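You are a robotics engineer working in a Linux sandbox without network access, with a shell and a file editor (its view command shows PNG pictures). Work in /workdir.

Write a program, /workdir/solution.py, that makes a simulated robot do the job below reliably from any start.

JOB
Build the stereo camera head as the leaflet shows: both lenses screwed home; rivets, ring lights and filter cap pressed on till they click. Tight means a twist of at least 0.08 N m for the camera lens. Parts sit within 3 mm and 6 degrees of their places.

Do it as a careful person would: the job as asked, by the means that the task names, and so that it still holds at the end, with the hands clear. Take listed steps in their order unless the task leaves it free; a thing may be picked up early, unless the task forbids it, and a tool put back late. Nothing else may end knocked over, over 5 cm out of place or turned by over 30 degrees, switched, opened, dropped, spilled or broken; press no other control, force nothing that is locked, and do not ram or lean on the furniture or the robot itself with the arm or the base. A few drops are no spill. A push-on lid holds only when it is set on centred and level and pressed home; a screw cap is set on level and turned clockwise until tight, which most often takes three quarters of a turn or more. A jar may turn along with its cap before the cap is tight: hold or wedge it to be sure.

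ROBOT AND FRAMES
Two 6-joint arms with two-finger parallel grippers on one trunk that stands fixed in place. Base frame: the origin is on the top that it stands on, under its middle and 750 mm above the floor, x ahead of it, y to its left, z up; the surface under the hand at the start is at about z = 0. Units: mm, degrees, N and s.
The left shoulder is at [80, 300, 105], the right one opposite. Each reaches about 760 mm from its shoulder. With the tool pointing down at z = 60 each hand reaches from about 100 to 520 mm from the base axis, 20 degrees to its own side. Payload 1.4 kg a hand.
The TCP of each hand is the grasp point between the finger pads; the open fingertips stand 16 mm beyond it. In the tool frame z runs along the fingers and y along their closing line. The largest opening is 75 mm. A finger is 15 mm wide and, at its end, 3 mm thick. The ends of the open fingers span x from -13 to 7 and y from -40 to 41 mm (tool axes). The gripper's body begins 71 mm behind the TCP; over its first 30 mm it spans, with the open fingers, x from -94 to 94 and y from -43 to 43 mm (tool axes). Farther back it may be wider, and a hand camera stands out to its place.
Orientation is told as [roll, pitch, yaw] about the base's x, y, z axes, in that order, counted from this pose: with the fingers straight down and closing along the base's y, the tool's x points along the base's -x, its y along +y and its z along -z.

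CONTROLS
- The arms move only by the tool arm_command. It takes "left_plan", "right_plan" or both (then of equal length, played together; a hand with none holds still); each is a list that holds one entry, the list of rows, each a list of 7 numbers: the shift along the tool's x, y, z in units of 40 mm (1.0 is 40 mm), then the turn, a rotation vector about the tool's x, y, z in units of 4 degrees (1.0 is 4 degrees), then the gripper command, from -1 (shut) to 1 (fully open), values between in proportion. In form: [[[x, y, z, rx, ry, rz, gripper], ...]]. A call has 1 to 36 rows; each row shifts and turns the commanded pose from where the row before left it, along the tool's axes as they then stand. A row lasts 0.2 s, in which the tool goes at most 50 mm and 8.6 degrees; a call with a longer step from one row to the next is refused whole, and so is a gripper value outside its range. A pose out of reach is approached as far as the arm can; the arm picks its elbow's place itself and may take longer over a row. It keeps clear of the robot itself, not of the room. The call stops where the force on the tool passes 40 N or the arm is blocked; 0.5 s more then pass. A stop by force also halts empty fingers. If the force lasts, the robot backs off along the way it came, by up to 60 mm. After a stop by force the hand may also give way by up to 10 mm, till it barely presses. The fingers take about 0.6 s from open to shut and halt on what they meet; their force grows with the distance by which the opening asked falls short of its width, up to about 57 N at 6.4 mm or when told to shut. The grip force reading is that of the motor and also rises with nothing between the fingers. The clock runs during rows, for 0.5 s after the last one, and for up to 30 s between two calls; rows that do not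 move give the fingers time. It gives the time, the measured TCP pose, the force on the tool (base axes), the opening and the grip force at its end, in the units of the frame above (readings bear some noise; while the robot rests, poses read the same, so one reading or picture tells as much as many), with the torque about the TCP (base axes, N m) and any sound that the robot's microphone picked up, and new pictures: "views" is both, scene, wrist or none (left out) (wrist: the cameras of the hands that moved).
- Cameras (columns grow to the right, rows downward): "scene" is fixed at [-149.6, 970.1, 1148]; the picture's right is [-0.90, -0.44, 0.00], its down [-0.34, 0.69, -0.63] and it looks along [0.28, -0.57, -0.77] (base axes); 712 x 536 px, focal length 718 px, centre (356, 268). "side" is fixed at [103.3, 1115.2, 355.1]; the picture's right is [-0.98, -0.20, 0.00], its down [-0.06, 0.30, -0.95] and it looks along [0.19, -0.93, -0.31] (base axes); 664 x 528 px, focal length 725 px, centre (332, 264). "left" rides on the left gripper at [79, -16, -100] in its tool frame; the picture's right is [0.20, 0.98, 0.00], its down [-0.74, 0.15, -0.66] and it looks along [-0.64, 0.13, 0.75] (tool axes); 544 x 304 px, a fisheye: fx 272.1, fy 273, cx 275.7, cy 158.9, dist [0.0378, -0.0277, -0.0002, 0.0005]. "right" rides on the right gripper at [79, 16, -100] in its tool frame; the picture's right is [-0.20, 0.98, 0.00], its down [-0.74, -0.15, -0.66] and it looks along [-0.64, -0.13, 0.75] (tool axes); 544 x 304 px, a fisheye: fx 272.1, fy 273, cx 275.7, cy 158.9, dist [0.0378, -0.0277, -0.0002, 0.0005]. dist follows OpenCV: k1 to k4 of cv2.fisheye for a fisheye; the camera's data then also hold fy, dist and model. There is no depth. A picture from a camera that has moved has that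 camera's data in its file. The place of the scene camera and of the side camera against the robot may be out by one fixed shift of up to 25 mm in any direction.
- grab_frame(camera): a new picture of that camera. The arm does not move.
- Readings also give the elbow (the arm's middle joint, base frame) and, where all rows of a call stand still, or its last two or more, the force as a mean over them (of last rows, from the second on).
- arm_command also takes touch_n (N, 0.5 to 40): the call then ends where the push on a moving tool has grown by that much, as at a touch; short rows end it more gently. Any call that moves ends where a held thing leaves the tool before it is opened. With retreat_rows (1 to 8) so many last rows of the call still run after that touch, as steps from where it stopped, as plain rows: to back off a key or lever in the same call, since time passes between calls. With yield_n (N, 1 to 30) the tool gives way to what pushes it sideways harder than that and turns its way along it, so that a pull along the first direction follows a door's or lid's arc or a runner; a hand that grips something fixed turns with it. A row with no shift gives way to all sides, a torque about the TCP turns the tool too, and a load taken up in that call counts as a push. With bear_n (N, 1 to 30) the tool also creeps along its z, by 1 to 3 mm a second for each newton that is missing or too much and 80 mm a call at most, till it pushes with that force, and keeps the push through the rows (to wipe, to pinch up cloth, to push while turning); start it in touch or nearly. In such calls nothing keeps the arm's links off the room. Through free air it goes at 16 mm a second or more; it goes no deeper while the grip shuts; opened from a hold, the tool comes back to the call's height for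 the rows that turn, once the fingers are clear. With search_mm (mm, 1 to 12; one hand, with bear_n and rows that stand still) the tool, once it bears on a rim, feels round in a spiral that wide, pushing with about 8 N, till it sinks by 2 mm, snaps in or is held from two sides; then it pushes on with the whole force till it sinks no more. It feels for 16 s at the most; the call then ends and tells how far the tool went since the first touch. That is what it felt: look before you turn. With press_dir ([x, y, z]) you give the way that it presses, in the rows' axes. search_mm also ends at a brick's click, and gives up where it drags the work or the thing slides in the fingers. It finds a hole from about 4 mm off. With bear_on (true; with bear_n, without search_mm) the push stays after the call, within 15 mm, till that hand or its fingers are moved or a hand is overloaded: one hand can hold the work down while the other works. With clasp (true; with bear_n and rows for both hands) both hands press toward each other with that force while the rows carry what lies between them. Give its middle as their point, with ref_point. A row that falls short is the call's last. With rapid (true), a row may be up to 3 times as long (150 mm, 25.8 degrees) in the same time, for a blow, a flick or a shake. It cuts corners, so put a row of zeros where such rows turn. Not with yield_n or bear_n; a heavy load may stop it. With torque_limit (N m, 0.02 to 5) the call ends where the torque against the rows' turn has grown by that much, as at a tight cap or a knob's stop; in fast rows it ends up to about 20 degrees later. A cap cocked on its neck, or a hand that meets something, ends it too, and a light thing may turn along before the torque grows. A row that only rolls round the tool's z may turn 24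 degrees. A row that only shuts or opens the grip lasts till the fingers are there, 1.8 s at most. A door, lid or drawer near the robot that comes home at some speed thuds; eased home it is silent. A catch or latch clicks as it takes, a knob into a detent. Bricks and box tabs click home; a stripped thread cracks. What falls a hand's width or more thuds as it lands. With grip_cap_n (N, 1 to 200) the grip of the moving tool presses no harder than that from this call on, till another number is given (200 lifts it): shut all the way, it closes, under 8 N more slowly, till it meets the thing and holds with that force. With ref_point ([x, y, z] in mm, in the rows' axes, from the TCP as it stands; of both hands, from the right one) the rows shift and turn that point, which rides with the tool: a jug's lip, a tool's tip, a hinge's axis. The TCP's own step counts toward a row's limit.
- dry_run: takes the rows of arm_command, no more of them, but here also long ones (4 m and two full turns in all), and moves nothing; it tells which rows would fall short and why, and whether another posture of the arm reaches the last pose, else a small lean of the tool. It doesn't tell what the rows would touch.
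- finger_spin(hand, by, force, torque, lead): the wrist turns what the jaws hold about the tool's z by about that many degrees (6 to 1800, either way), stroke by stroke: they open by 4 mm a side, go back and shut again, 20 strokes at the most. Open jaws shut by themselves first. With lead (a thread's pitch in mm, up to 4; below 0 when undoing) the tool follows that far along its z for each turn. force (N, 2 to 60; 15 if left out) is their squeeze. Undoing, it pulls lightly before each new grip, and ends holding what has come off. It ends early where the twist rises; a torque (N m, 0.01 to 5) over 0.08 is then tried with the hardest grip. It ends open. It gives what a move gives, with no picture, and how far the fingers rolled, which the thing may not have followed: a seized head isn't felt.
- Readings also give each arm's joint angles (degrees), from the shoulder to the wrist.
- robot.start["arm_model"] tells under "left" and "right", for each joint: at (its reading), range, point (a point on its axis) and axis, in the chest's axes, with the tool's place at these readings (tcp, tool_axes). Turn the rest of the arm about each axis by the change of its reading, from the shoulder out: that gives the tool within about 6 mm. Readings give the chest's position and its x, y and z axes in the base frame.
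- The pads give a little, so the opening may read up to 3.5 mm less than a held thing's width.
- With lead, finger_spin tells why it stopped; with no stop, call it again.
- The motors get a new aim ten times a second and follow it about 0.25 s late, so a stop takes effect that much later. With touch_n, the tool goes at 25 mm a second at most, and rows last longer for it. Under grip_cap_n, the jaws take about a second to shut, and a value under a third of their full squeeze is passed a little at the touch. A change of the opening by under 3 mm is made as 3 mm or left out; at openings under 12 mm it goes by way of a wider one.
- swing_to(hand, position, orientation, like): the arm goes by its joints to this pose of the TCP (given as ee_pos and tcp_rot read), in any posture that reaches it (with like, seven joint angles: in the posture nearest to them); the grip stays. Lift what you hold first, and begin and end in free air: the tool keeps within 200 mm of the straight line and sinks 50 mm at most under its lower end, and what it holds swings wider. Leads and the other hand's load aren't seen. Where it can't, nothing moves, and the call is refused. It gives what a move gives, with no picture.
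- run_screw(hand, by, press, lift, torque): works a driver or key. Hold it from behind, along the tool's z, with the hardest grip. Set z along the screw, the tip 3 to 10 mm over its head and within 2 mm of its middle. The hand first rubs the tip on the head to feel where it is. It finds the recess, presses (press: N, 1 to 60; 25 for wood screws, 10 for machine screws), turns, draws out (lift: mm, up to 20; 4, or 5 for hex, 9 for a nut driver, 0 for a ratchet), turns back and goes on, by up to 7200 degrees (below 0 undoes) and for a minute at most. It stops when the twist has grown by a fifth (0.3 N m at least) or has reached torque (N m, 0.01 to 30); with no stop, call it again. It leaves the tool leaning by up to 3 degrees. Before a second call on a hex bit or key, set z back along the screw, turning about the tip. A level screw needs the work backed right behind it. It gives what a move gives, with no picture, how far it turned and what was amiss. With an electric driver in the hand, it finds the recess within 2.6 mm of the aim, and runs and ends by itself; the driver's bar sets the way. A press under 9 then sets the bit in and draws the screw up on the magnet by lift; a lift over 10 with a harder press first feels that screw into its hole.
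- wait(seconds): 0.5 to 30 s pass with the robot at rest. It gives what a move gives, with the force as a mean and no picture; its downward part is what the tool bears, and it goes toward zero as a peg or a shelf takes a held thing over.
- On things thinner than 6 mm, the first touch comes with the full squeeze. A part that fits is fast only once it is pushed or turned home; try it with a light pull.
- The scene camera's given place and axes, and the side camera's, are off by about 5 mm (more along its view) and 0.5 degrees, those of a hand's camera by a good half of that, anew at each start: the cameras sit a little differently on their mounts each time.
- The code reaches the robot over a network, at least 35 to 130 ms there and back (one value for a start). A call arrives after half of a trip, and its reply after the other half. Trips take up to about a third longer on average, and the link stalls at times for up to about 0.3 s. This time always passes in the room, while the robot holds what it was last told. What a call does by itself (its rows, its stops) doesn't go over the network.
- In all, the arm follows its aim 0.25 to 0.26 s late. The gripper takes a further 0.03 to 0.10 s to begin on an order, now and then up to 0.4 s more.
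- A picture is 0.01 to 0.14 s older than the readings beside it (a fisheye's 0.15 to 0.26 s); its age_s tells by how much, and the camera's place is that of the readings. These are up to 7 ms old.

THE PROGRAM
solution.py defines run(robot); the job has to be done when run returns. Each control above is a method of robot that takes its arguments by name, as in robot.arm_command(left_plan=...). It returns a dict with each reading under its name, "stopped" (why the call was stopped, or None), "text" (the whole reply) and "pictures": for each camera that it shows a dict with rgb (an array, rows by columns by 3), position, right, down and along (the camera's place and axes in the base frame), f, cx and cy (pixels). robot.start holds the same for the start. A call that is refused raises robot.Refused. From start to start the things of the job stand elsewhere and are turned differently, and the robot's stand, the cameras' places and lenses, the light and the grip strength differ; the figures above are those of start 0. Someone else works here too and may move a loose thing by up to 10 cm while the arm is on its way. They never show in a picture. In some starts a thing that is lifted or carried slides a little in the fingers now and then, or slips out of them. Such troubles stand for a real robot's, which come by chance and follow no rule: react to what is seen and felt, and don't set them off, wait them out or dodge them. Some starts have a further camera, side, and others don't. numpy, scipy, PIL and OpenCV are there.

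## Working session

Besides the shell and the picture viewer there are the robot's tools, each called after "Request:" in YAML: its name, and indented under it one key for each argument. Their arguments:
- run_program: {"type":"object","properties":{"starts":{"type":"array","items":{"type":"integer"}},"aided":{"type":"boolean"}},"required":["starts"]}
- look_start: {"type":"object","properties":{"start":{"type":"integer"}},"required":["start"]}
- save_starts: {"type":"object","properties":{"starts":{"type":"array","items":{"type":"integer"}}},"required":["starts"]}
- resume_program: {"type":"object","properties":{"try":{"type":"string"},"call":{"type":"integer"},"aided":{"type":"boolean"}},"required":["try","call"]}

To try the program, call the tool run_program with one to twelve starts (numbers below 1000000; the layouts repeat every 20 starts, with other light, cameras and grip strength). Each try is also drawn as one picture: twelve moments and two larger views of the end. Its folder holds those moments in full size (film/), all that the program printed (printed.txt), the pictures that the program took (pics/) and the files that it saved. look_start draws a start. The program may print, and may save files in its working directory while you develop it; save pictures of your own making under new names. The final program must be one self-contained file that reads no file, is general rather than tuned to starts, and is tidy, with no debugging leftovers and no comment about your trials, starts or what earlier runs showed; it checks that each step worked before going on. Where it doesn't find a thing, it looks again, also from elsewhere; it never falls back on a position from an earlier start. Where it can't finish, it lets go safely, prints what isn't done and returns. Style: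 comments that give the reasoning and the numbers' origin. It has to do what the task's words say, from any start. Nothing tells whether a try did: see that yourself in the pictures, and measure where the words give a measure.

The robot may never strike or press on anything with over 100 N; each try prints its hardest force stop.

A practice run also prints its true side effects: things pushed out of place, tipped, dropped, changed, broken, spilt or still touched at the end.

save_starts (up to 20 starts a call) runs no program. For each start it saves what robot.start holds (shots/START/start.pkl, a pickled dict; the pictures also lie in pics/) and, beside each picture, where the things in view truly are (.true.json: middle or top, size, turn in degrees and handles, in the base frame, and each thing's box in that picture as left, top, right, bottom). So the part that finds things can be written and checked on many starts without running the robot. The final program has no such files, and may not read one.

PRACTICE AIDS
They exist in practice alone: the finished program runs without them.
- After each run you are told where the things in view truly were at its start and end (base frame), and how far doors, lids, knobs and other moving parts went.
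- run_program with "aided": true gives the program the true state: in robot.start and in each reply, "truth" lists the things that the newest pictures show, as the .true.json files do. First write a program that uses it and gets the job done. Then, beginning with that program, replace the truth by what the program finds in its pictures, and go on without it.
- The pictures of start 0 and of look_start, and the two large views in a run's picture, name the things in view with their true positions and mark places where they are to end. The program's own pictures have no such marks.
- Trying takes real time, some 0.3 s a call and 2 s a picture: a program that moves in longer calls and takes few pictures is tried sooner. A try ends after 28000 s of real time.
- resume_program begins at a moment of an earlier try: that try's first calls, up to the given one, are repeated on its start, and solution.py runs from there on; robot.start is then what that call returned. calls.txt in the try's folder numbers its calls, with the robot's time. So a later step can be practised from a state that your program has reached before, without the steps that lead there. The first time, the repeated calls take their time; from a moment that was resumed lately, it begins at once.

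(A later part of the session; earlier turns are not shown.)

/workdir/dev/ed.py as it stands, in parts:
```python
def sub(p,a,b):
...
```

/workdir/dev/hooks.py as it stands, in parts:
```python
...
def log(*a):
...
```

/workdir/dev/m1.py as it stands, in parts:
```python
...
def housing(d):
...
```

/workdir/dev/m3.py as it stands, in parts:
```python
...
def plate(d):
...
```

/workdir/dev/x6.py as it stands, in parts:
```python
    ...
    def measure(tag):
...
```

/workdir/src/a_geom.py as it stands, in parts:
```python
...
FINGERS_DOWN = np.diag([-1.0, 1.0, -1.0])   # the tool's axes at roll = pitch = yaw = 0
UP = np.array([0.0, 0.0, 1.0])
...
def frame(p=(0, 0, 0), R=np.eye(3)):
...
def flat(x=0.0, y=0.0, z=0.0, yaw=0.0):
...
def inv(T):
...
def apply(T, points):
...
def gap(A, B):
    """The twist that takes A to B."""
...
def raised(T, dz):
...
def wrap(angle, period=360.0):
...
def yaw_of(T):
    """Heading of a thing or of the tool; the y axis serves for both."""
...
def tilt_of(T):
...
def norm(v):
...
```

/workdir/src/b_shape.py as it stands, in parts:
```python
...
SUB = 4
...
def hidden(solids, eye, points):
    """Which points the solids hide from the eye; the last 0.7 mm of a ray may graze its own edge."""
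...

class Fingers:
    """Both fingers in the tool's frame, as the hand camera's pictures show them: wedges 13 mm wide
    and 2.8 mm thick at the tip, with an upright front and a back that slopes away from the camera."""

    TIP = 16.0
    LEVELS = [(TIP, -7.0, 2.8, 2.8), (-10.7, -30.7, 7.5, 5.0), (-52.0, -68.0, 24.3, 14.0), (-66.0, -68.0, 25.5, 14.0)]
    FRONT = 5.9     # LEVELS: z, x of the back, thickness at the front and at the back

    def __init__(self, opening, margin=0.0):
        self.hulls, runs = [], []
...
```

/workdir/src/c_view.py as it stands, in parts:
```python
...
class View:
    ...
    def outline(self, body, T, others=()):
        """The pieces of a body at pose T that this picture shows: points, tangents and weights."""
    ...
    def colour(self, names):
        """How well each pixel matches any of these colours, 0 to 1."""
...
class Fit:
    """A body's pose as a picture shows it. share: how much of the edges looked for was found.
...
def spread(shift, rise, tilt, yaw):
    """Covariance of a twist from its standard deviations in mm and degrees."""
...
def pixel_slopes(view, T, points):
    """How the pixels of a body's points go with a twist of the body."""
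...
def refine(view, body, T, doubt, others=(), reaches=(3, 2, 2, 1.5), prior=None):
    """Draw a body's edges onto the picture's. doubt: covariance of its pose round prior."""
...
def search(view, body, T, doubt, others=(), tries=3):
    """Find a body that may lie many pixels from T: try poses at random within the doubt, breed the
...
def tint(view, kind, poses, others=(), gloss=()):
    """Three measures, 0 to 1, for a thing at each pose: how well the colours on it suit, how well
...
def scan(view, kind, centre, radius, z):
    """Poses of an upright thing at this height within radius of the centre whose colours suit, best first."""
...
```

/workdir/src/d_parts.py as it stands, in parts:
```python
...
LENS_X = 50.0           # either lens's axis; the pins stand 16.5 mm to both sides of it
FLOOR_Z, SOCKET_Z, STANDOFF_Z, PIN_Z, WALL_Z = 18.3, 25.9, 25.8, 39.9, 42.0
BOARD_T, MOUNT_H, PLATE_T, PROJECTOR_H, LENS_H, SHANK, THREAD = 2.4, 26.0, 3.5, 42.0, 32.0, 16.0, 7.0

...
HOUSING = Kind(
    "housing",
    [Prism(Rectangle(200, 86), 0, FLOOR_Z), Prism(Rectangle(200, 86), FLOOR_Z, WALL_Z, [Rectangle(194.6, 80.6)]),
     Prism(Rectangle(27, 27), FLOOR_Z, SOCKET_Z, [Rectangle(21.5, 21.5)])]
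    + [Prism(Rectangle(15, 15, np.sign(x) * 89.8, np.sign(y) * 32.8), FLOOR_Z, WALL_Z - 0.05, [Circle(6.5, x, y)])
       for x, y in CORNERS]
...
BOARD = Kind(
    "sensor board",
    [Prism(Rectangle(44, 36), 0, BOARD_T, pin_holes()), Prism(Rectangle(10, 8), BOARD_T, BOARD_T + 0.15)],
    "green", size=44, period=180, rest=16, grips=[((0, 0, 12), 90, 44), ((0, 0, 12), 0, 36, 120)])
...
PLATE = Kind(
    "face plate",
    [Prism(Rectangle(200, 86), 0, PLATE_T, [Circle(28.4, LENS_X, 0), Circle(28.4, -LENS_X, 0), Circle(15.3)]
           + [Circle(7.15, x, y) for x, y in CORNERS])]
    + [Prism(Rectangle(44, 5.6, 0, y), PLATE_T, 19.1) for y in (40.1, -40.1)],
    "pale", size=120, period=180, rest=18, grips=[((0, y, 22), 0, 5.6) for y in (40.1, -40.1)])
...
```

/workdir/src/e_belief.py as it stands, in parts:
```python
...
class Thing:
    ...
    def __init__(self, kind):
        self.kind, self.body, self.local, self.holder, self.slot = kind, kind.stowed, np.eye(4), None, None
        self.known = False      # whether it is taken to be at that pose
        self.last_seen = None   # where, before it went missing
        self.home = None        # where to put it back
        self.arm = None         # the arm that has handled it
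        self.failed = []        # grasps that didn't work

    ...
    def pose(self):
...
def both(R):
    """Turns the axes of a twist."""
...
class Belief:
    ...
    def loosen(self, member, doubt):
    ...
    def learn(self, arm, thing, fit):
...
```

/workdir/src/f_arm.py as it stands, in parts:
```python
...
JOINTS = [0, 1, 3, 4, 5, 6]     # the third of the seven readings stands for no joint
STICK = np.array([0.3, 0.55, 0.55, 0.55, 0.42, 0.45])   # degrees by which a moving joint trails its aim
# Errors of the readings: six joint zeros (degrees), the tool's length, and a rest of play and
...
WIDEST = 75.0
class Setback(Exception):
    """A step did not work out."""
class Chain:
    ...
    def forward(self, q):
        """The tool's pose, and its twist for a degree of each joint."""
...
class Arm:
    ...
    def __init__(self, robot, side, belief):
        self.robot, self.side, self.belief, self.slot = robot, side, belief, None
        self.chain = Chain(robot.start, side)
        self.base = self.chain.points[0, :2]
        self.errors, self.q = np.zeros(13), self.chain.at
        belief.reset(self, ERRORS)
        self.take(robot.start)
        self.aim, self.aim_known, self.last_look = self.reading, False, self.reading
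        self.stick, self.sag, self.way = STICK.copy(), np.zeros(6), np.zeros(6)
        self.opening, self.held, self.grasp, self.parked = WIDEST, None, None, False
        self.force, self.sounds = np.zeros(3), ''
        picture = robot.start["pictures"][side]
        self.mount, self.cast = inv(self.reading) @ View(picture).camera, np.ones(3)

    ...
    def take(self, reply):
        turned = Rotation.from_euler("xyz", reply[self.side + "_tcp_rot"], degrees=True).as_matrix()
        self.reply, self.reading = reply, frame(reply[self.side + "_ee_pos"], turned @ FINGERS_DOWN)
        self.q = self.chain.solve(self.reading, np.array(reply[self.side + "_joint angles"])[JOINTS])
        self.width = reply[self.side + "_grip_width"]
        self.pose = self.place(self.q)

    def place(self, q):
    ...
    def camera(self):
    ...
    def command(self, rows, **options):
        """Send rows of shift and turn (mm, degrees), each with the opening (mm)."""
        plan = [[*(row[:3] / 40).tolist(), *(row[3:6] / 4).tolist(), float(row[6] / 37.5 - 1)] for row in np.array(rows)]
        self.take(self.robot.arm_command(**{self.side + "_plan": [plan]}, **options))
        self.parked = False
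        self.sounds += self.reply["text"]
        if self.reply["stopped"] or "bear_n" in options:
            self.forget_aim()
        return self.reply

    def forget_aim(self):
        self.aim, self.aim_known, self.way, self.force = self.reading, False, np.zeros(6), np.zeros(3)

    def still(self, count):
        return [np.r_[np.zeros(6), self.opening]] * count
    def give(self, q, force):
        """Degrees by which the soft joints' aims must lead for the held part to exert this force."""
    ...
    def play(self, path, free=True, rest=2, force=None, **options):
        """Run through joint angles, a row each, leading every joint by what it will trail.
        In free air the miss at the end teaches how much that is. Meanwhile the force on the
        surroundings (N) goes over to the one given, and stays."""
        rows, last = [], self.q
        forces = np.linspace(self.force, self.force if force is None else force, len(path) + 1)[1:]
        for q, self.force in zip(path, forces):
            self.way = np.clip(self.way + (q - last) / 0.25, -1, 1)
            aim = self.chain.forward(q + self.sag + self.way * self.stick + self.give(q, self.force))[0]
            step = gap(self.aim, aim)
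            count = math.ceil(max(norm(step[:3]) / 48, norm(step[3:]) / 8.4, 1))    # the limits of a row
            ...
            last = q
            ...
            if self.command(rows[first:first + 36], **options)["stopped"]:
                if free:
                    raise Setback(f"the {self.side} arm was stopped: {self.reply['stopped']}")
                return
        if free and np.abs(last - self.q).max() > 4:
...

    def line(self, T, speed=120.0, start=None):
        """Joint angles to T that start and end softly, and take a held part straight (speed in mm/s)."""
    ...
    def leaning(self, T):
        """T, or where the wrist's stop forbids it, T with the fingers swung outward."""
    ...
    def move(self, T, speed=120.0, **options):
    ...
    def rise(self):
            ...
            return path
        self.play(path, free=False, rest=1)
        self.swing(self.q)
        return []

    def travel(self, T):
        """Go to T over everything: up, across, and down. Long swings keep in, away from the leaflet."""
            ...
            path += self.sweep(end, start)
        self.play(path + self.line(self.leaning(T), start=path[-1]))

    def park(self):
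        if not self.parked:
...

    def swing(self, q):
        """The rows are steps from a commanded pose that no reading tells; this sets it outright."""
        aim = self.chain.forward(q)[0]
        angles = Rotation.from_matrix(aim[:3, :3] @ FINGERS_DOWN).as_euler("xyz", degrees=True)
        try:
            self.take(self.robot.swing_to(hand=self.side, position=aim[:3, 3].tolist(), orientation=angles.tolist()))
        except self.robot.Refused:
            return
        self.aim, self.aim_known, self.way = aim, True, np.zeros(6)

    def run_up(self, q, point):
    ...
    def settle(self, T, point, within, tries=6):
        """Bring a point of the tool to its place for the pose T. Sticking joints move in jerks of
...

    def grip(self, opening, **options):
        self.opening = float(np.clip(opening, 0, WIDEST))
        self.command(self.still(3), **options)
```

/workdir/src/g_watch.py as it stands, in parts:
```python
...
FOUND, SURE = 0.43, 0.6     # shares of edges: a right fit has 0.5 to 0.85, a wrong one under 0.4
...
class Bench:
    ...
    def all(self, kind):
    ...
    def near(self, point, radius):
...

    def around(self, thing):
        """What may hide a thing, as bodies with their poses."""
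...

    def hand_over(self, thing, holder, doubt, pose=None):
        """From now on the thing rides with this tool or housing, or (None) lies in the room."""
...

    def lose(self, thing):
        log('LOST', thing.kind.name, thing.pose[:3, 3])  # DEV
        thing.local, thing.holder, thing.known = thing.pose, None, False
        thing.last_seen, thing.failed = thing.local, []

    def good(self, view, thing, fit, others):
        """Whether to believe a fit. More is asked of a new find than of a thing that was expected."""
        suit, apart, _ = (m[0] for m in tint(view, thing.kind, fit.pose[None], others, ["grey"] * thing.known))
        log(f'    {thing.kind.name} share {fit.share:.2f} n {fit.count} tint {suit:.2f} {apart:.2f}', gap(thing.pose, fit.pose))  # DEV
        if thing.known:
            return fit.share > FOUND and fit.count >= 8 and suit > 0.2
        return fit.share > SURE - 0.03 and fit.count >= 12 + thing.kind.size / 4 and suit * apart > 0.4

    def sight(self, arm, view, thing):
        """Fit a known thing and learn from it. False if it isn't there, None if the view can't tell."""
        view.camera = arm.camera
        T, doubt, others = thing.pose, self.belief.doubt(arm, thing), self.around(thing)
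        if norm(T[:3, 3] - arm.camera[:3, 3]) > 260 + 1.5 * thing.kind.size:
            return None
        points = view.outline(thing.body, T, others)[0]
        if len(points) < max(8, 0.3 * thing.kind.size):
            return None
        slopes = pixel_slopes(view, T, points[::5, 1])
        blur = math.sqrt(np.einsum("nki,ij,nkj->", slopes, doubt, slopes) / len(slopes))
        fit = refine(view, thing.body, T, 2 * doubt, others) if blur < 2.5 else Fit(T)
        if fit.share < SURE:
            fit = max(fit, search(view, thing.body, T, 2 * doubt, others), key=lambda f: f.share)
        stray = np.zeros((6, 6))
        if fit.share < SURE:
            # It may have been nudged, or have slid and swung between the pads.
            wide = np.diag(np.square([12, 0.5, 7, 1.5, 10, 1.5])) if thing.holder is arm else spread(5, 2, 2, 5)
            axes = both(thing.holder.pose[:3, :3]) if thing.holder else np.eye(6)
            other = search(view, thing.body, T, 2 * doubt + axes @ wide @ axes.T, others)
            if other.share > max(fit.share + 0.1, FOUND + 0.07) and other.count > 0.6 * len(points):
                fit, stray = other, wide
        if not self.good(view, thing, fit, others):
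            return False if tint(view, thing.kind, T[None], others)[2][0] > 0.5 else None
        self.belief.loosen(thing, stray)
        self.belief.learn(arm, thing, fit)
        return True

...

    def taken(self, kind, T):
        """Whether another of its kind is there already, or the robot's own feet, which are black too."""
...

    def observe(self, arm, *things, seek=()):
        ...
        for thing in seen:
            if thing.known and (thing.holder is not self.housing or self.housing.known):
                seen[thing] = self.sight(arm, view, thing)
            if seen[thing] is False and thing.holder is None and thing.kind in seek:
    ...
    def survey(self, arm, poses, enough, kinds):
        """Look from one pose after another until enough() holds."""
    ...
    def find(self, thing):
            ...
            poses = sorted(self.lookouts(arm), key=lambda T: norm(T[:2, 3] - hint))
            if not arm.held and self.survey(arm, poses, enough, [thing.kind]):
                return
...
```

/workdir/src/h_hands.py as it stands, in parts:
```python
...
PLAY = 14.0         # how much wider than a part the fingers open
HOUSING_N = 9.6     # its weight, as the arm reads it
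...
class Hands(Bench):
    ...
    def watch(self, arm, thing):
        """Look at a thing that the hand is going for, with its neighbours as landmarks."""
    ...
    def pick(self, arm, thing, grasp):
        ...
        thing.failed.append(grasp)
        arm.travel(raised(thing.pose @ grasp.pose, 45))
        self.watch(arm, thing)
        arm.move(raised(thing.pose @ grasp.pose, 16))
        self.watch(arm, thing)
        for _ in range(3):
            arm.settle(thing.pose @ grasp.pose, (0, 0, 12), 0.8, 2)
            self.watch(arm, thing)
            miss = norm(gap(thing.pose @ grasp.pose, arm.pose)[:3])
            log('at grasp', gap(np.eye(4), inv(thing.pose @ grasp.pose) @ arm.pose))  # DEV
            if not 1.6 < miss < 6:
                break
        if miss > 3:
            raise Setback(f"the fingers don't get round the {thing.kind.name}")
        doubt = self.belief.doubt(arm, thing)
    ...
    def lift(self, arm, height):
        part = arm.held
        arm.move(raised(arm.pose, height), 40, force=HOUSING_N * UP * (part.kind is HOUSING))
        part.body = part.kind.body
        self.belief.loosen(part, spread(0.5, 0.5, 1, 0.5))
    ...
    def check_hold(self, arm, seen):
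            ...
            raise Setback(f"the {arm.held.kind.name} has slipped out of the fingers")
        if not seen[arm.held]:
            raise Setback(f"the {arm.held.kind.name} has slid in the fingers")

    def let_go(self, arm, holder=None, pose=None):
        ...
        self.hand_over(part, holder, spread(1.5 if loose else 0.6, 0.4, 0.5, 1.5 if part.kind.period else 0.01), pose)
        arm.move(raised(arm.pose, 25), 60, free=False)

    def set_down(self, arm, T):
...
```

```bash
cd /workdir; cat dev/ed.py; cp -r src tmp/src_ctx5; python - <<'E'
exec(open('dev/ed.py').read())
# ---- shapes
sub('b_','''class Fingers:
''','''class Group:
    """Bodies that move as one, each with its pose in the group."""

    def __init__(self, members):
        self.members = members

    def seen_from(self, eye):
        edges = []
        for body, T in self.members:
            points, tangents, weights = body.seen_from(apply(inv(T), eye))
            edges.append((apply(T, points), tangents @ T[:3, :3].T, weights))
        points, tangents, weights = (np.concatenate(part) for part in zip(*edges))
        ends = points[:, ::SUB - 1].reshape(-1, 3)
        covered = np.any([hidden(body.prisms, apply(inv(T), eye), apply(inv(T), ends)) for body, T in self.members], 0)
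        shown = ~covered.reshape(-1, 2).any(1)
        return points[shown], tangents[shown], weights[shown]


class Fingers:
''')
sub('d_','18.3, 25.9, 25.8, 39.9, 42.0','18.3, 25.9, 26.1, 39.9, 42.0')
sub('d_','= 2.4, 26.0, 3.5','= 2.45, 26.0, 3.5')
sub('e_','''        self.last_seen = None ''','''        self.seated = False     # whether it sits in its place in the housing
        self.last_seen = None ''')
# ---- arm
sub('f_','STICK = np.array([0.3, 0.55, 0.55, 0.55, 0.42, 0.45])  ','STICK = np.array([0.25, 0.8, 0.45, 0.53, 0.53, 0.4])    ')
sub('f_','''        self.take(self.robot.arm_command(**{self.side + "_plan": [plan]}, **options))
        self.parked = False
        self.sounds += self.reply["text"]
        if self.reply["stopped"] or "bear_n" in options:
            self.forget_aim()
''','''        self.take(self.robot.arm_command(**{self.side + "_plan": [plan]}, **options))
        self.parked = False
        if self.reply["stopped"] or "out of reach" in self.reply["text"]:
            self.forget_aim()
''')
sub('f_','''        self.width = reply[self.side + "_grip_width"]
''','''        self.width = reply[self.side + "_grip_width"]
        self.snapped |= "snap" in reply["text"] or "click" in reply["text"]
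''')
sub('f_','''        self.errors, self.q = np.zeros(13), self.chain.at
''','''        self.errors, self.q, self.snapped = np.zeros(13), self.chain.at, False
''')
sub('f_',"self.force, self.sounds = np.zeros(3), ''","self.force = np.zeros(3)")
sub('f_','''        self.aim, self.aim_known, self.way, self.force = self.reading, False, np.zeros(6), np.zeros(3)
''','''        self.aim, self.aim_known, self.way, self.force = self.reading, False, np.zeros(6), np.zeros(3)
        self.stick, self.sag = STICK.copy(), np.zeros(6)
''')
sub('f_','''            aim = self.chain.forward(q + self.sag + self.way * self.stick + self.give(q, self.force))[0]
''','''            lead = self.sag + self.way * self.stick + self.give(q, self.force)
            aim = self.chain.forward(np.clip(q + lead, *(self.chain.range + [0.3, -0.3]).T))[0]
''')
sub('f_','''        if free:
            miss = np.clip(last - self.q, -1, 1) * (np.abs(self.way) == 1)
''','''        if free and np.abs(last - self.q).max() < 1.0:      # a greater miss has another cause
            miss = (last - self.q) * (np.abs(self.way) == 1)
''')
sub('f_','''        self.play(path, free=False, rest=1)
        self.swing(self.q)
        return []
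''','''        self.play(path, free=False, rest=1)
        self.forget_aim()
        self.pin_aim()
        return []
''')
sub('f_','''        self.play(path + self.line(self.leaning(T), start=path[-1]))
''','''        self.play(path + self.line(self.leaning(T), start=path[-1]))
        self.pin_aim()
''')
sub('f_','''    def swing(self, q):
        """The rows are steps from a commanded pose that no reading tells; this sets it outright."""
        aim = self.chain.forward(q)[0]
        angles = Rotation.from_matrix(aim[:3, :3] @ FINGERS_DOWN).as_euler("xyz", degrees=True)
        try:
            self.take(self.robot.swing_to(hand=self.side, position=aim[:3, 3].tolist(), orientation=angles.tolist()))
        except self.robot.Refused:
            return
        self.aim, self.aim_known, self.way = aim, True, np.zeros(6)
''','''    def pin_aim(self):
        """Rows are steps from a commanded pose that no reading tells, and that creeps by some
        0.4 mm on a long way. A swing to where it should be sets it outright."""
        angles = Rotation.from_matrix(self.aim[:3, :3] @ FINGERS_DOWN).as_euler("xyz", degrees=True)
        try:
            self.take(self.robot.swing_to(hand=self.side, position=self.aim[:3, 3].tolist(), orientation=angles.tolist()))
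            self.aim_known = True
        except self.robot.Refused as why:
            log('swing refused', why)  # DEV
            pass
''')
sub('f_','''    def grip(self, opening, **options):
        self.opening = float(np.clip(opening, 0, WIDEST))
        self.command(self.still(3), **options)''','''    def grip(self, opening, squeeze=200):
        self.opening = float(np.clip(opening, 0, WIDEST))
        self.command(self.still(3), grip_cap_n=squeeze)''')
E
grep -n "swing\|sounds" src/*.py
```

```text
def sub(p,a,b):
    p='/workdir/src/'+[f for f in __import__('os').listdir('/workdir/src') if f.startswith(p)][0]
    s=open(p).read(); assert s.count(a)==1,(p,s.count(a),a); open(p,'w').write(s.replace(a,b))
src/a_geom.py:76:    """Tool pose with the fingers down; a pitch below 0 swings them away from the camera."""
src/d_parts.py:58:# Boards and mounts are best held by their ends: a pin that meets one then can't swing it in the fingers.
src/f_arm.py:253:        """Go to T over everything: up, across, and down. Long swings keep in, away from the leaflet."""
src/f_arm.py:275:        0.4 mm on a long way. A swing to where it should be sets it outright."""
src/f_arm.py:278:            self.take(self.robot.swing_to(hand=self.side, position=self.aim[:3, 3].tolist(), orientation=angles.tolist()))
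src/f_arm.py:281:            log('swing refused', why)  # DEV
src/i_job.py:204:        arm.sounds = ""
src/i_job.py:207:            if "click" in arm.sounds:
```

```bash
cd /workdir; python - <<'E'
exec(open('dev/ed.py').read())
s=open('src/g_watch.py').read()
a=s.index('    def around(self, thing):'); b=s.index('    def hand_over(')
s=s[:a]+'''    def contents(self, thing):
        """The parts that are seated in a thing, the largest first."""
        return sorted((t for t in self.things if t.seated and t.holder is thing), key=lambda t: -t.kind.size)

    def shape(self, thing):
        """The housing is looked for together with its parts."""
        parts = [(t.body, t.local) for t in self.contents(thing)]
        return Group([(thing.body, np.eye(4))] + parts) if parts else thing.body

    def face(self, thing):
        """Whose colours a thing shows from above, and at what height: the face plate covers the housing."""
        return (PLATE, WALL_Z) if thing is self.housing and self.plate.seated else (thing.kind, 0.0)

    def around(self, thing, but=()):
        """What may hide a thing, as bodies with their poses."""
        return [(t.body, t.pose) for t in self.near(thing.pose[:3, 3], norm(thing.kind.half) + 40)
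                if t is not thing and t not in but and (t.holder is not self.housing or self.housing.known)]

'''+s[b:]
a=s.index('    def lose(self, thing):'); b=s.index('    def taken(')
s=s[:a]+'''    def lose(self, thing):
        log('LOST', thing.kind.name, thing.pose[:3, 3])  # DEV
        thing.local, thing.holder, thing.known = thing.pose, None, False
        thing.last_seen, thing.failed = thing.local, []

    def colouring(self, view, thing, T, others):
        """What tint() makes of a thing at T. Where a thing is expected, gloss may stand for its colour."""
        kind, z = self.face(thing)
        return [measure[0] for measure in tint(view, kind, raised(T, z)[None], others, ["grey"] * thing.known)]

    def good(self, view, thing, fit, others):
        """Whether to believe a fit. More is asked of a new find than of a thing that was expected."""
        suit, apart, _ = self.colouring(view, thing, fit.pose, others)
        log(f'    {thing.kind.name} share {fit.share:.2f} n {fit.count} tint {suit:.2f} {apart:.2f}', gap(thing.pose, fit.pose))  # DEV
        if thing.known:
            return fit.share > FOUND and fit.count >= 8 and suit > 0.2
        return fit.share > SURE - 0.03 and fit.count >= 12 + thing.kind.size / 4 and suit * apart > 0.4

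    def sight(self, arm, view, thing):
        """Fit a known thing and learn from it. False if it isn't there, None if the view can't tell."""
        view.camera = arm.camera
        T, doubt, body = thing.pose, self.belief.doubt(arm, thing), self.shape(thing)
        if norm(T[:3, 3] - arm.camera[:3, 3]) > 260 + 1.5 * thing.kind.size:
            return None
        others = self.around(thing, self.contents(thing))
        points = view.outline(body, T, others)[0]
        if len(points) < max(8, 0.3 * thing.kind.size):
            return None
        slopes = pixel_slopes(view, T, points[::5, 1])
        blur = math.sqrt(np.einsum("nki,ij,nkj->", slopes, doubt, slopes) / len(slopes))
        fit = refine(view, body, T, 2 * doubt, others) if blur < 2.5 else Fit(T)
        if fit.share < SURE:
            fit = max(fit, search(view, body, T, 2 * doubt, others), key=lambda f: f.share)
        stray = np.zeros((6, 6))
        # It may have been nudged, or have slid and swung between the pads. The housing's thin
        # walls fit quite well one wall's thickness off, so there a better fit is always sought.
        if fit.share < SURE or thing is self.housing:
            wide = (np.diag(np.square([12, 0.5, 7, 1.5, 10, 1.5])) if thing.holder is arm
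                    else spread(4, 0.1, 0.1, 3) if thing is self.housing else spread(5, 2, 2, 5))
            axes = both(thing.holder.pose[:3, :3]) if thing.holder else np.eye(6)
            other = search(view, body, T, 2 * doubt + axes @ wide @ axes.T, others)
            margin = 0.04 if thing is self.housing else 0.1
            if other.share > max(fit.share + margin, FOUND + 0.07) and other.count > 0.6 * len(points):
                log('    stray', fit.share, gap(fit.pose, other.pose))  # DEV
                fit, stray = other, wide
        if not self.good(view, thing, fit, others):
            suit, _, shown = self.colouring(view, thing, T, others)
            # A black part in the fingers shows few edges against a dark ground.
            return None if shown < 0.5 or (thing.holder is arm and suit > 0.7) else False
        self.belief.loosen(thing, stray)
        self.take_in(arm, view, thing, fit)
        return True

    def take_in(self, arm, view, thing, fit):
        """Learn from a fit. That of the housing with its parts only serves to start from: each
        has its own play, so each is fitted anew."""
        if not self.contents(thing):
            return self.belief.learn(arm, thing, fit)
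        anchor = inv(view.camera) @ fit.pose
        for member in [thing] + self.contents(thing):
            view.camera = arm.camera
            shift = view.camera @ anchor @ inv(thing.pose)
            others = [(t.body, shift @ t.pose if thing in (t, t.holder) else t.pose)
                      for t in self.near(member.pose[:3, 3], norm(member.kind.half) + 40) if t is not member]
            own = refine(view, member.body, shift @ member.pose, spread(0.8, 0.5, 0.3, 0.5), others, (2.5, 2, 1.5))
            if own.share > FOUND and own.count >= 8:
                self.belief.learn(arm, member, own)
            log(f'      . {member.kind.name} share {own.share:.2f} n {own.count}', member.local[:3, 3], yaw_of(member.local))  # DEV

    def discover(self, arm, view, kind):
        """Look for missing things of this kind in the whole picture."""
        missing = [thing for thing in self.all(kind) if not thing.known]
        if not missing:
            return
        # One that was handled may have dropped, even onto the housing. Flat things may
        # lie on others; the rest stand on the table, in a tray or in a socket.
        dropped = kind is not HOUSING and any(thing.home is not None for thing in missing)
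        rise, tilt = (9, 7) if dropped else {PLATE: (8, 4), BOARD: (6, 4), HOUSING: (0.3, 0.1)}.get(kind, (0.6, 0.4))
        face, above = self.face(missing[0])
        for z in [kind.rest, WALL_Z - 8] if dropped else [kind.rest]:
            view.camera = scanned = arm.camera
            for guess in scan(view, face, arm.pose[:3, 3], 260, z + above):
                # Each find corrects the camera's pose, so keep to the ray on which this one showed.
                view.camera = arm.camera
                sight = arm.camera[:3, :3] @ apply(inv(scanned), guess[:3, 3] - above * UP)
                guess = frame(arm.camera[:3, 3] + sight * (z - arm.camera[2, 3]) / sight[2], guess[:3, :3])
                if not missing or self.taken(kind, guess):
                    continue
                thing = missing[0]
                if kind is HOUSING and thing.last_seen is not None:     # its parts tell its ends apart
                    guess = guess @ flat(yaw=180 * round(wrap(yaw_of(thing.last_seen) - yaw_of(guess)) / 180))
                self.hand_over(thing, None, spread(100, rise, tilt, 12 if kind.period else 0.01), guess)
                # The colours have told its direction from the camera, but not its distance.
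                told = np.pad(np.eye(3) - np.outer(sight, sight) / (sight @ sight), (0, 3)) / (2 + kind.size / 12) ** 2
                doubt = np.linalg.inv(np.linalg.inv(self.belief.doubt(arm, thing)) + told)
                body, others = self.shape(thing), self.around(thing)
                fit = search(view, body, guess, doubt, others)
                if 0.3 < fit.share < SURE:
                    fit = max(fit, search(view, body, fit.pose, doubt / 3, others), key=lambda f: f.share)
                if self.good(view, thing, fit, others) and not self.taken(kind, fit.pose):
                    self.belief.learn(arm, thing, fit)
                    thing.known = True
                    missing.remove(thing)
                    log('FOUND', kind.name, thing.pose[:3, 3], yaw_of(thing.pose), tilt_of(thing.pose))  # DEV

'''+s[b:]
s=s.replace('''            if thing.known and (thing.holder is not self.housing or self.housing.known):
                seen''','''            if thing.known and not thing.seated and (thing.holder is not self.housing or self.housing.known):
                seen''')
s=s.replace("if not arm.held and self.survey(arm, poses, enough, [thing.kind]):","if self.survey(arm, poses, enough, [thing.kind]):")
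open('src/g_watch.py','w').write(s)

sub('h_','''        arm.travel(raised(thing.pose @ grasp.pose, 45))
        self.watch(arm, thing)
        arm.move(raised(thing.pose @ grasp.pose, 16))
        self.watch(arm, thing)
        for _ in range(3):
            arm.settle(thing.pose @ grasp.pose, (0, 0, 12), 0.8, 2)
            self.watch(arm, thing)
            miss = norm(gap(thing.pose @ grasp.pose, arm.pose)[:3])
            log('at grasp', gap(np.eye(4), inv(thing.pose @ grasp.pose) @ arm.pose))  # DEV
            if not 1.6 < miss < 6:
                break
        if miss > 3:
''','''        arm.travel(raised(thing.pose @ grasp.pose, 48))
        self.watch(arm, thing)
        for _ in range(3):      # the fingertips are still over it here
            arm.move(arm.leaning(raised(thing.pose @ grasp.pose, 22)))
            self.watch(arm, thing)
            if norm(gap(thing.pose @ grasp.pose, arm.pose)[:2]) < PLAY / 3:
                break
        for _ in range(3):
            arm.settle(thing.pose @ grasp.pose, (0, 0, 12), 0.8, 2)
            self.watch(arm, thing)
            miss = gap(thing.pose @ grasp.pose, arm.pose)[:3]
            log('at grasp', gap(np.eye(4), inv(thing.pose @ grasp.pose) @ arm.pose))  # DEV
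            if not 1.6 < norm(miss) < 6:
                break
        if norm(miss[:2]) > 3 or abs(miss[2]) > 4:
''')
sub('h_','''        arm.move(raised(arm.pose, height), 40, force=HOUSING_N * UP * (part.kind is HOUSING))
''','''        path = arm.line(raised(arm.pose, 14), 40)   # out of its socket before the tool may lean
        path += arm.line(arm.leaning(raised(arm.pose, height)), 60, path[-1])
        arm.play(path, force=HOUSING_N * UP * (part.kind is HOUSING))
''')
sub('h_','''        if not seen[arm.held]:
            raise Setback(f"the {arm.held.kind.name} has slid in the fingers")
''','''        if seen[arm.held] is False:
            arm.held.known = False
            raise Setback(f"the {arm.held.kind.name} has slid in the fingers")
''')
sub('h_','''        arm.move(raised(arm.pose, 25), 60, free=False)
''','''        path = arm.line(raised(arm.pose, 12), 60)
        arm.play(path + arm.line(arm.leaning(raised(arm.pose, 28)), 80, path[-1]), free=False)
''')
E
```

```text
(no output)
```

```bash
cd /workdir; awk '$1>=350 && $1<=492' runs/017_start1/log.txt | grep -v ' share ' | grep -v 'STATE\|hover\|grasp\|seat cost\|gripped' | cut -c1-170; echo; awk '$1>=336' runs/017_start8/log.txt | grep -v ' share ' | grep -v 'STATE\|hover\|grasp\|seat cost\|gripped' | cut -c1-170 | head -40
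```

```text
 350   616 bear 20 [0.14 0.17 8.39 0.01 0.11 0.2 ] [-0.37, -0.31, 20.12]
 351   618 bear 25 [-1.23 -0.85  6.83 -0.18  0.17  0.1 ] [0.82, 1.7, 26.1]
 352   620 bear 30 [-1.02 -1.29  3.99 -0.39  0.46  0.1 ] [-0.7, 0.36, 28.85]
 353   621 bear 35 [-1.28 -1.33  1.24 -0.14  0.27  0.1 ] [-0.55, -0.21, 33.05]
 354   621 pressed [ 0.02 -0.04  5.76 -0.13  0.55 -0.12]
 358   627 PLACED rivet True [ 1.43  7.43  7.11 -2.07 -2.65  0.06] 36.61
 358   627 IGNORED the rivet doesn't sit right
 358   627    z rivet 36.61
 368   641 in hand [ 0.54  0.21 35.72] 0.69
 379   662 dipped [-1.33 -0.13 -2.41 -0.38  0.92 -0.21] [-0.4, -0.42, 0.05]
 380   665 lowered [-0.1   0.52 10.53  0.6  -0.5  -0.41] [1.03, 1.55, 8.06] [-0.04, 0.06, -0.01]
 381   665 seen    [-0.38 -0.23 10.66  0.65 -0.29 -0.37]
 382   667 bear 5 [-1.05 -0.01 10.39  0.03  0.35 -0.26] [-0.76, -0.14, 5.38]
 383   669 bear 10 [-1.14  0.48  9.79  0.03  0.35 -0.16] [-0.73, -0.47, 9.97]
 384   670 bear 15 [-1.37  0.93  9.18  0.16  0.42 -0.07] [-0.16, 0.76, 15.79]
 385   672 bear 20 [-1.37  0.81  8.66  0.35  0.35 -0.07] [0.41, 1.19, 20.24]
 386   674 bear 25 [-1.39  0.95  7.87  0.25  0.39 -0.07] [-0.17, 0.54, 25.29]
 387   676 bear 30 [-2.5  -0.37  5.85  0.04  0.68 -0.07] [1.22, 1.67, 30.08]
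 388   678 bear 35 [-3.35 -0.65  1.81 -0.21  0.87  0.03] [0.25, 1.89, 32.2]
 389   678 pressed [-0.43  0.65  8.23 -0.16  0.95  0.21]
 393   683 PLACED rivet True [ 1.47  7.06  8.   -1.97 -2.72 -0.07] 37.50
 393   683 IGNORED the rivet doesn't sit right
 393   683    z rivet 36.46
 393   683    z rivet 37.50
 421   739 FOUND rivet [ 210.44 -248.74    5.99] 0.00 0.07
 421   739 FOUND rivet [ 209.5  -298.77    6.  ] 0.00 0.05
 431   754 in hand [ 0.19 -0.19 35.11] 1.41
 444   782 dipped [-0.76 -0.37 -4.13 -0.79  0.37  0.16] [-0.27, -0.4, 0.45]
 445   785 lowered [-0.6   0.97 10.48  0.46  0.03 -0.24] [0.03, 1.81, 8.88] [-0.06, 0.03, 0.01]
 446   785 seen    [-0.64  0.74 10.7   0.5  -0.06 -0.22]
 447   787 bear 5 [-0.48  0.36 10.66  0.11  0.01 -0.22] [-0.41, -0.38, 6.16]
 448   789 bear 10 [-0.42  0.43 10.11 -0.15  0.27 -0.22] [-0.9, 0.25, 10.97]
 449   790 bear 15 [-0.35  0.56  9.89 -0.07  0.15 -0.22] [-0.3, 1.08, 14.92]
 450   792 bear 20 [-0.35  0.6   9.58  0.03  0.13 -0.22] [-0.18, 1.5, 19.54]
 451   794 bear 25 [-0.74  0.33  9.07  0.13  0.11 -0.12] [-0.02, 1.43, 23.96]
 452   796 bear 30 [-1.2  -1.15  7.33 -0.17  0.17 -0.12] [0.15, 0.65, 27.96]
 453   798 bear 35 [-1.27 -1.89  4.23 -0.76  0.27 -0.12] [-0.45, 0.18, 31.65]
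 454   798 pressed [-0.28  0.79  8.8  -0.26  0.42  0.02]
 458   803 PLACED rivet True [ 0.83  0.4  11.14 -0.01  1.95  0.  ] 40.64
 458   803 IGNORED the rivet doesn't sit right
 458   803    z rivet 30.67
 458   803    z rivet 36.75
 458   803    z rivet 40.64
 468   817 in hand [ 0.58  0.92 35.33] 1.21
 478   837 dipped [-0.8  -0.66 -4.03 -1.12  0.46 -0.02] [0.18, -0.31, 0.29]
 479   839 lowered [-0.34  0.87 10.38  0.5  -0.07 -0.21] [0.12, 1.26, 9.5] [-0.05, 0.0, 0.0]
 480   839 seen    [-0.53  0.46 10.36  0.47  0.09 -0.32]
 481   841 bear 5 [-0.58  0.18 10.52  0.08  0.19 -0.22] [-0.13, 0.02, 5.37]
 482   843 bear 10 [-0.91  0.41 10.24 -0.04  0.12 -0.11] [-0.54, -0.09, 10.4]
 483   845 bear 15 [-0.36  0.1   9.77 -0.23  0.17 -0.21] [-0.38, -0.39, 14.57]
 484   846 bear 20 [-0.35  0.24  9.56 -0.14  0.14 -0.31] [0.12, 1.87, 20.8]
 485   848 bear 25 [-0.18  0.08  9.08 -0.23  0.17 -0.31] [-0.23, 1.59, 23.78]
 486   850 bear 30 [-1.57 -1.03  7.99 -0.24  0.17 -0.11] [0.07, 0.93, 27.67]
 487   852 bear 35 [-1.05 -1.91  5.39 -0.69  0.39 -0.32] [-0.18, 1.37, 31.24]
 488   852 pressed [-0.16  0.56  9.46 -0.13 -0.04 -0.33]
 492   857 PLACED rivet True [-0.08 -0.56  4.34  0.48  0.11  0.  ] 33.84
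 492   857 IGNORED the rivet doesn't sit right
 492   857    z rivet 30.81
 492   857    z rivet 38.26
 492   857    z rivet 40.65
 492   857    z rivet 33.84

 336   565 PLACED face plate True [-0.17 -0.05  0.52  0.05 -0.09 -0.52] 42.52
 348   588 in hand [ 0.24 -0.16 35.98] 1.53
 357   605 dipped [ 0.23 -0.63 -3.51 -0.69 -0.02  0.49] [-0.8, -1.07, -0.34]
 358   607 lowered [ 0.91  1.33  2.62  0.68 -0.53  0.21] [1.22, 1.09, 4.11] [-0.02, -0.07, 0.01]
 359   607 seen    [ 0.3   0.7   2.13  0.53 -0.31  0.4 ]
 360   610 bear 5 [ 0.64  0.25  1.6  -0.31 -0.01  0.14] [-1.28, -1.89, 4.6]
 361   611 bear 10 [ 1.29  0.21  0.99  0.15 -0.45  0.12] [1.19, 0.72, 13.1]
 362   613   !! arm_command  heard: snap
 362   613 bear 15 [ 1.57 -0.6  -0.55 -0.07 -0.38  0.03] [-0.24, -0.59, 13.78]
 363   615 bear 20 [ 1.16 -0.26 -1.06 -0.16 -0.39  0.03] [-0.98, -1.34, 20.75]
 364   616 bear 25 [ 1.57 -0.51 -1.47 -0.26 -0.4   0.04] [-1.06, -1.16, 24.96]
 365   618 bear 30 [ 0.09 -2.2  -5.34 -0.71 -0.05 -0.03] [-0.17, -0.17, 30.36]
 366   620 bear 35 [-0.22 -2.09 -7.2  -0.49 -0.22 -0.05] [-0.61, -0.98, 34.92]
 367   620 SETBACK the rivet has slid in the fingers
 368   624   !! arm_command  heard: pop
 368   624 Traceback (most recent call last):
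  File "solution.py", line 1650, in attempt
    return action(*arguments)
  File "solution.py", line 1608, in fit
    self.insert(arm, step)
    ~~~~~~~~~~~^^^^^^^^^^^
  File "solution.py", line 1620, in insert
    step.finish(arm, step)
    ~~~~~~~~~~~^^^^^^^^^^^
  File "solution.py", line 1580, in press
    self.review(arm)
    ~~~~~~~~~~~^^^^^
  File "solution.py", line 1525, in review
    self.check_hold(arm, seen)
    ~~~~~~~~~~~~~~~^^^^^^^^^^^
  File "solution.py", line 1342, in check_hold
    raise Setback(f"the {arm.held.kind.name} has slid in the fingers")
<run_path>.Setback: the rivet has slid in the fingers
During handling of the above exception, another exception occurred:
Traceback (most recent call last):
  File "solution.py", line 1762, in run
    job.prepare(); job.assemble()
                   ~~~~~~~~~~~~^^
  File "solution.py", line 1666, in assemble
    self.attempt(self.fit, step)
```

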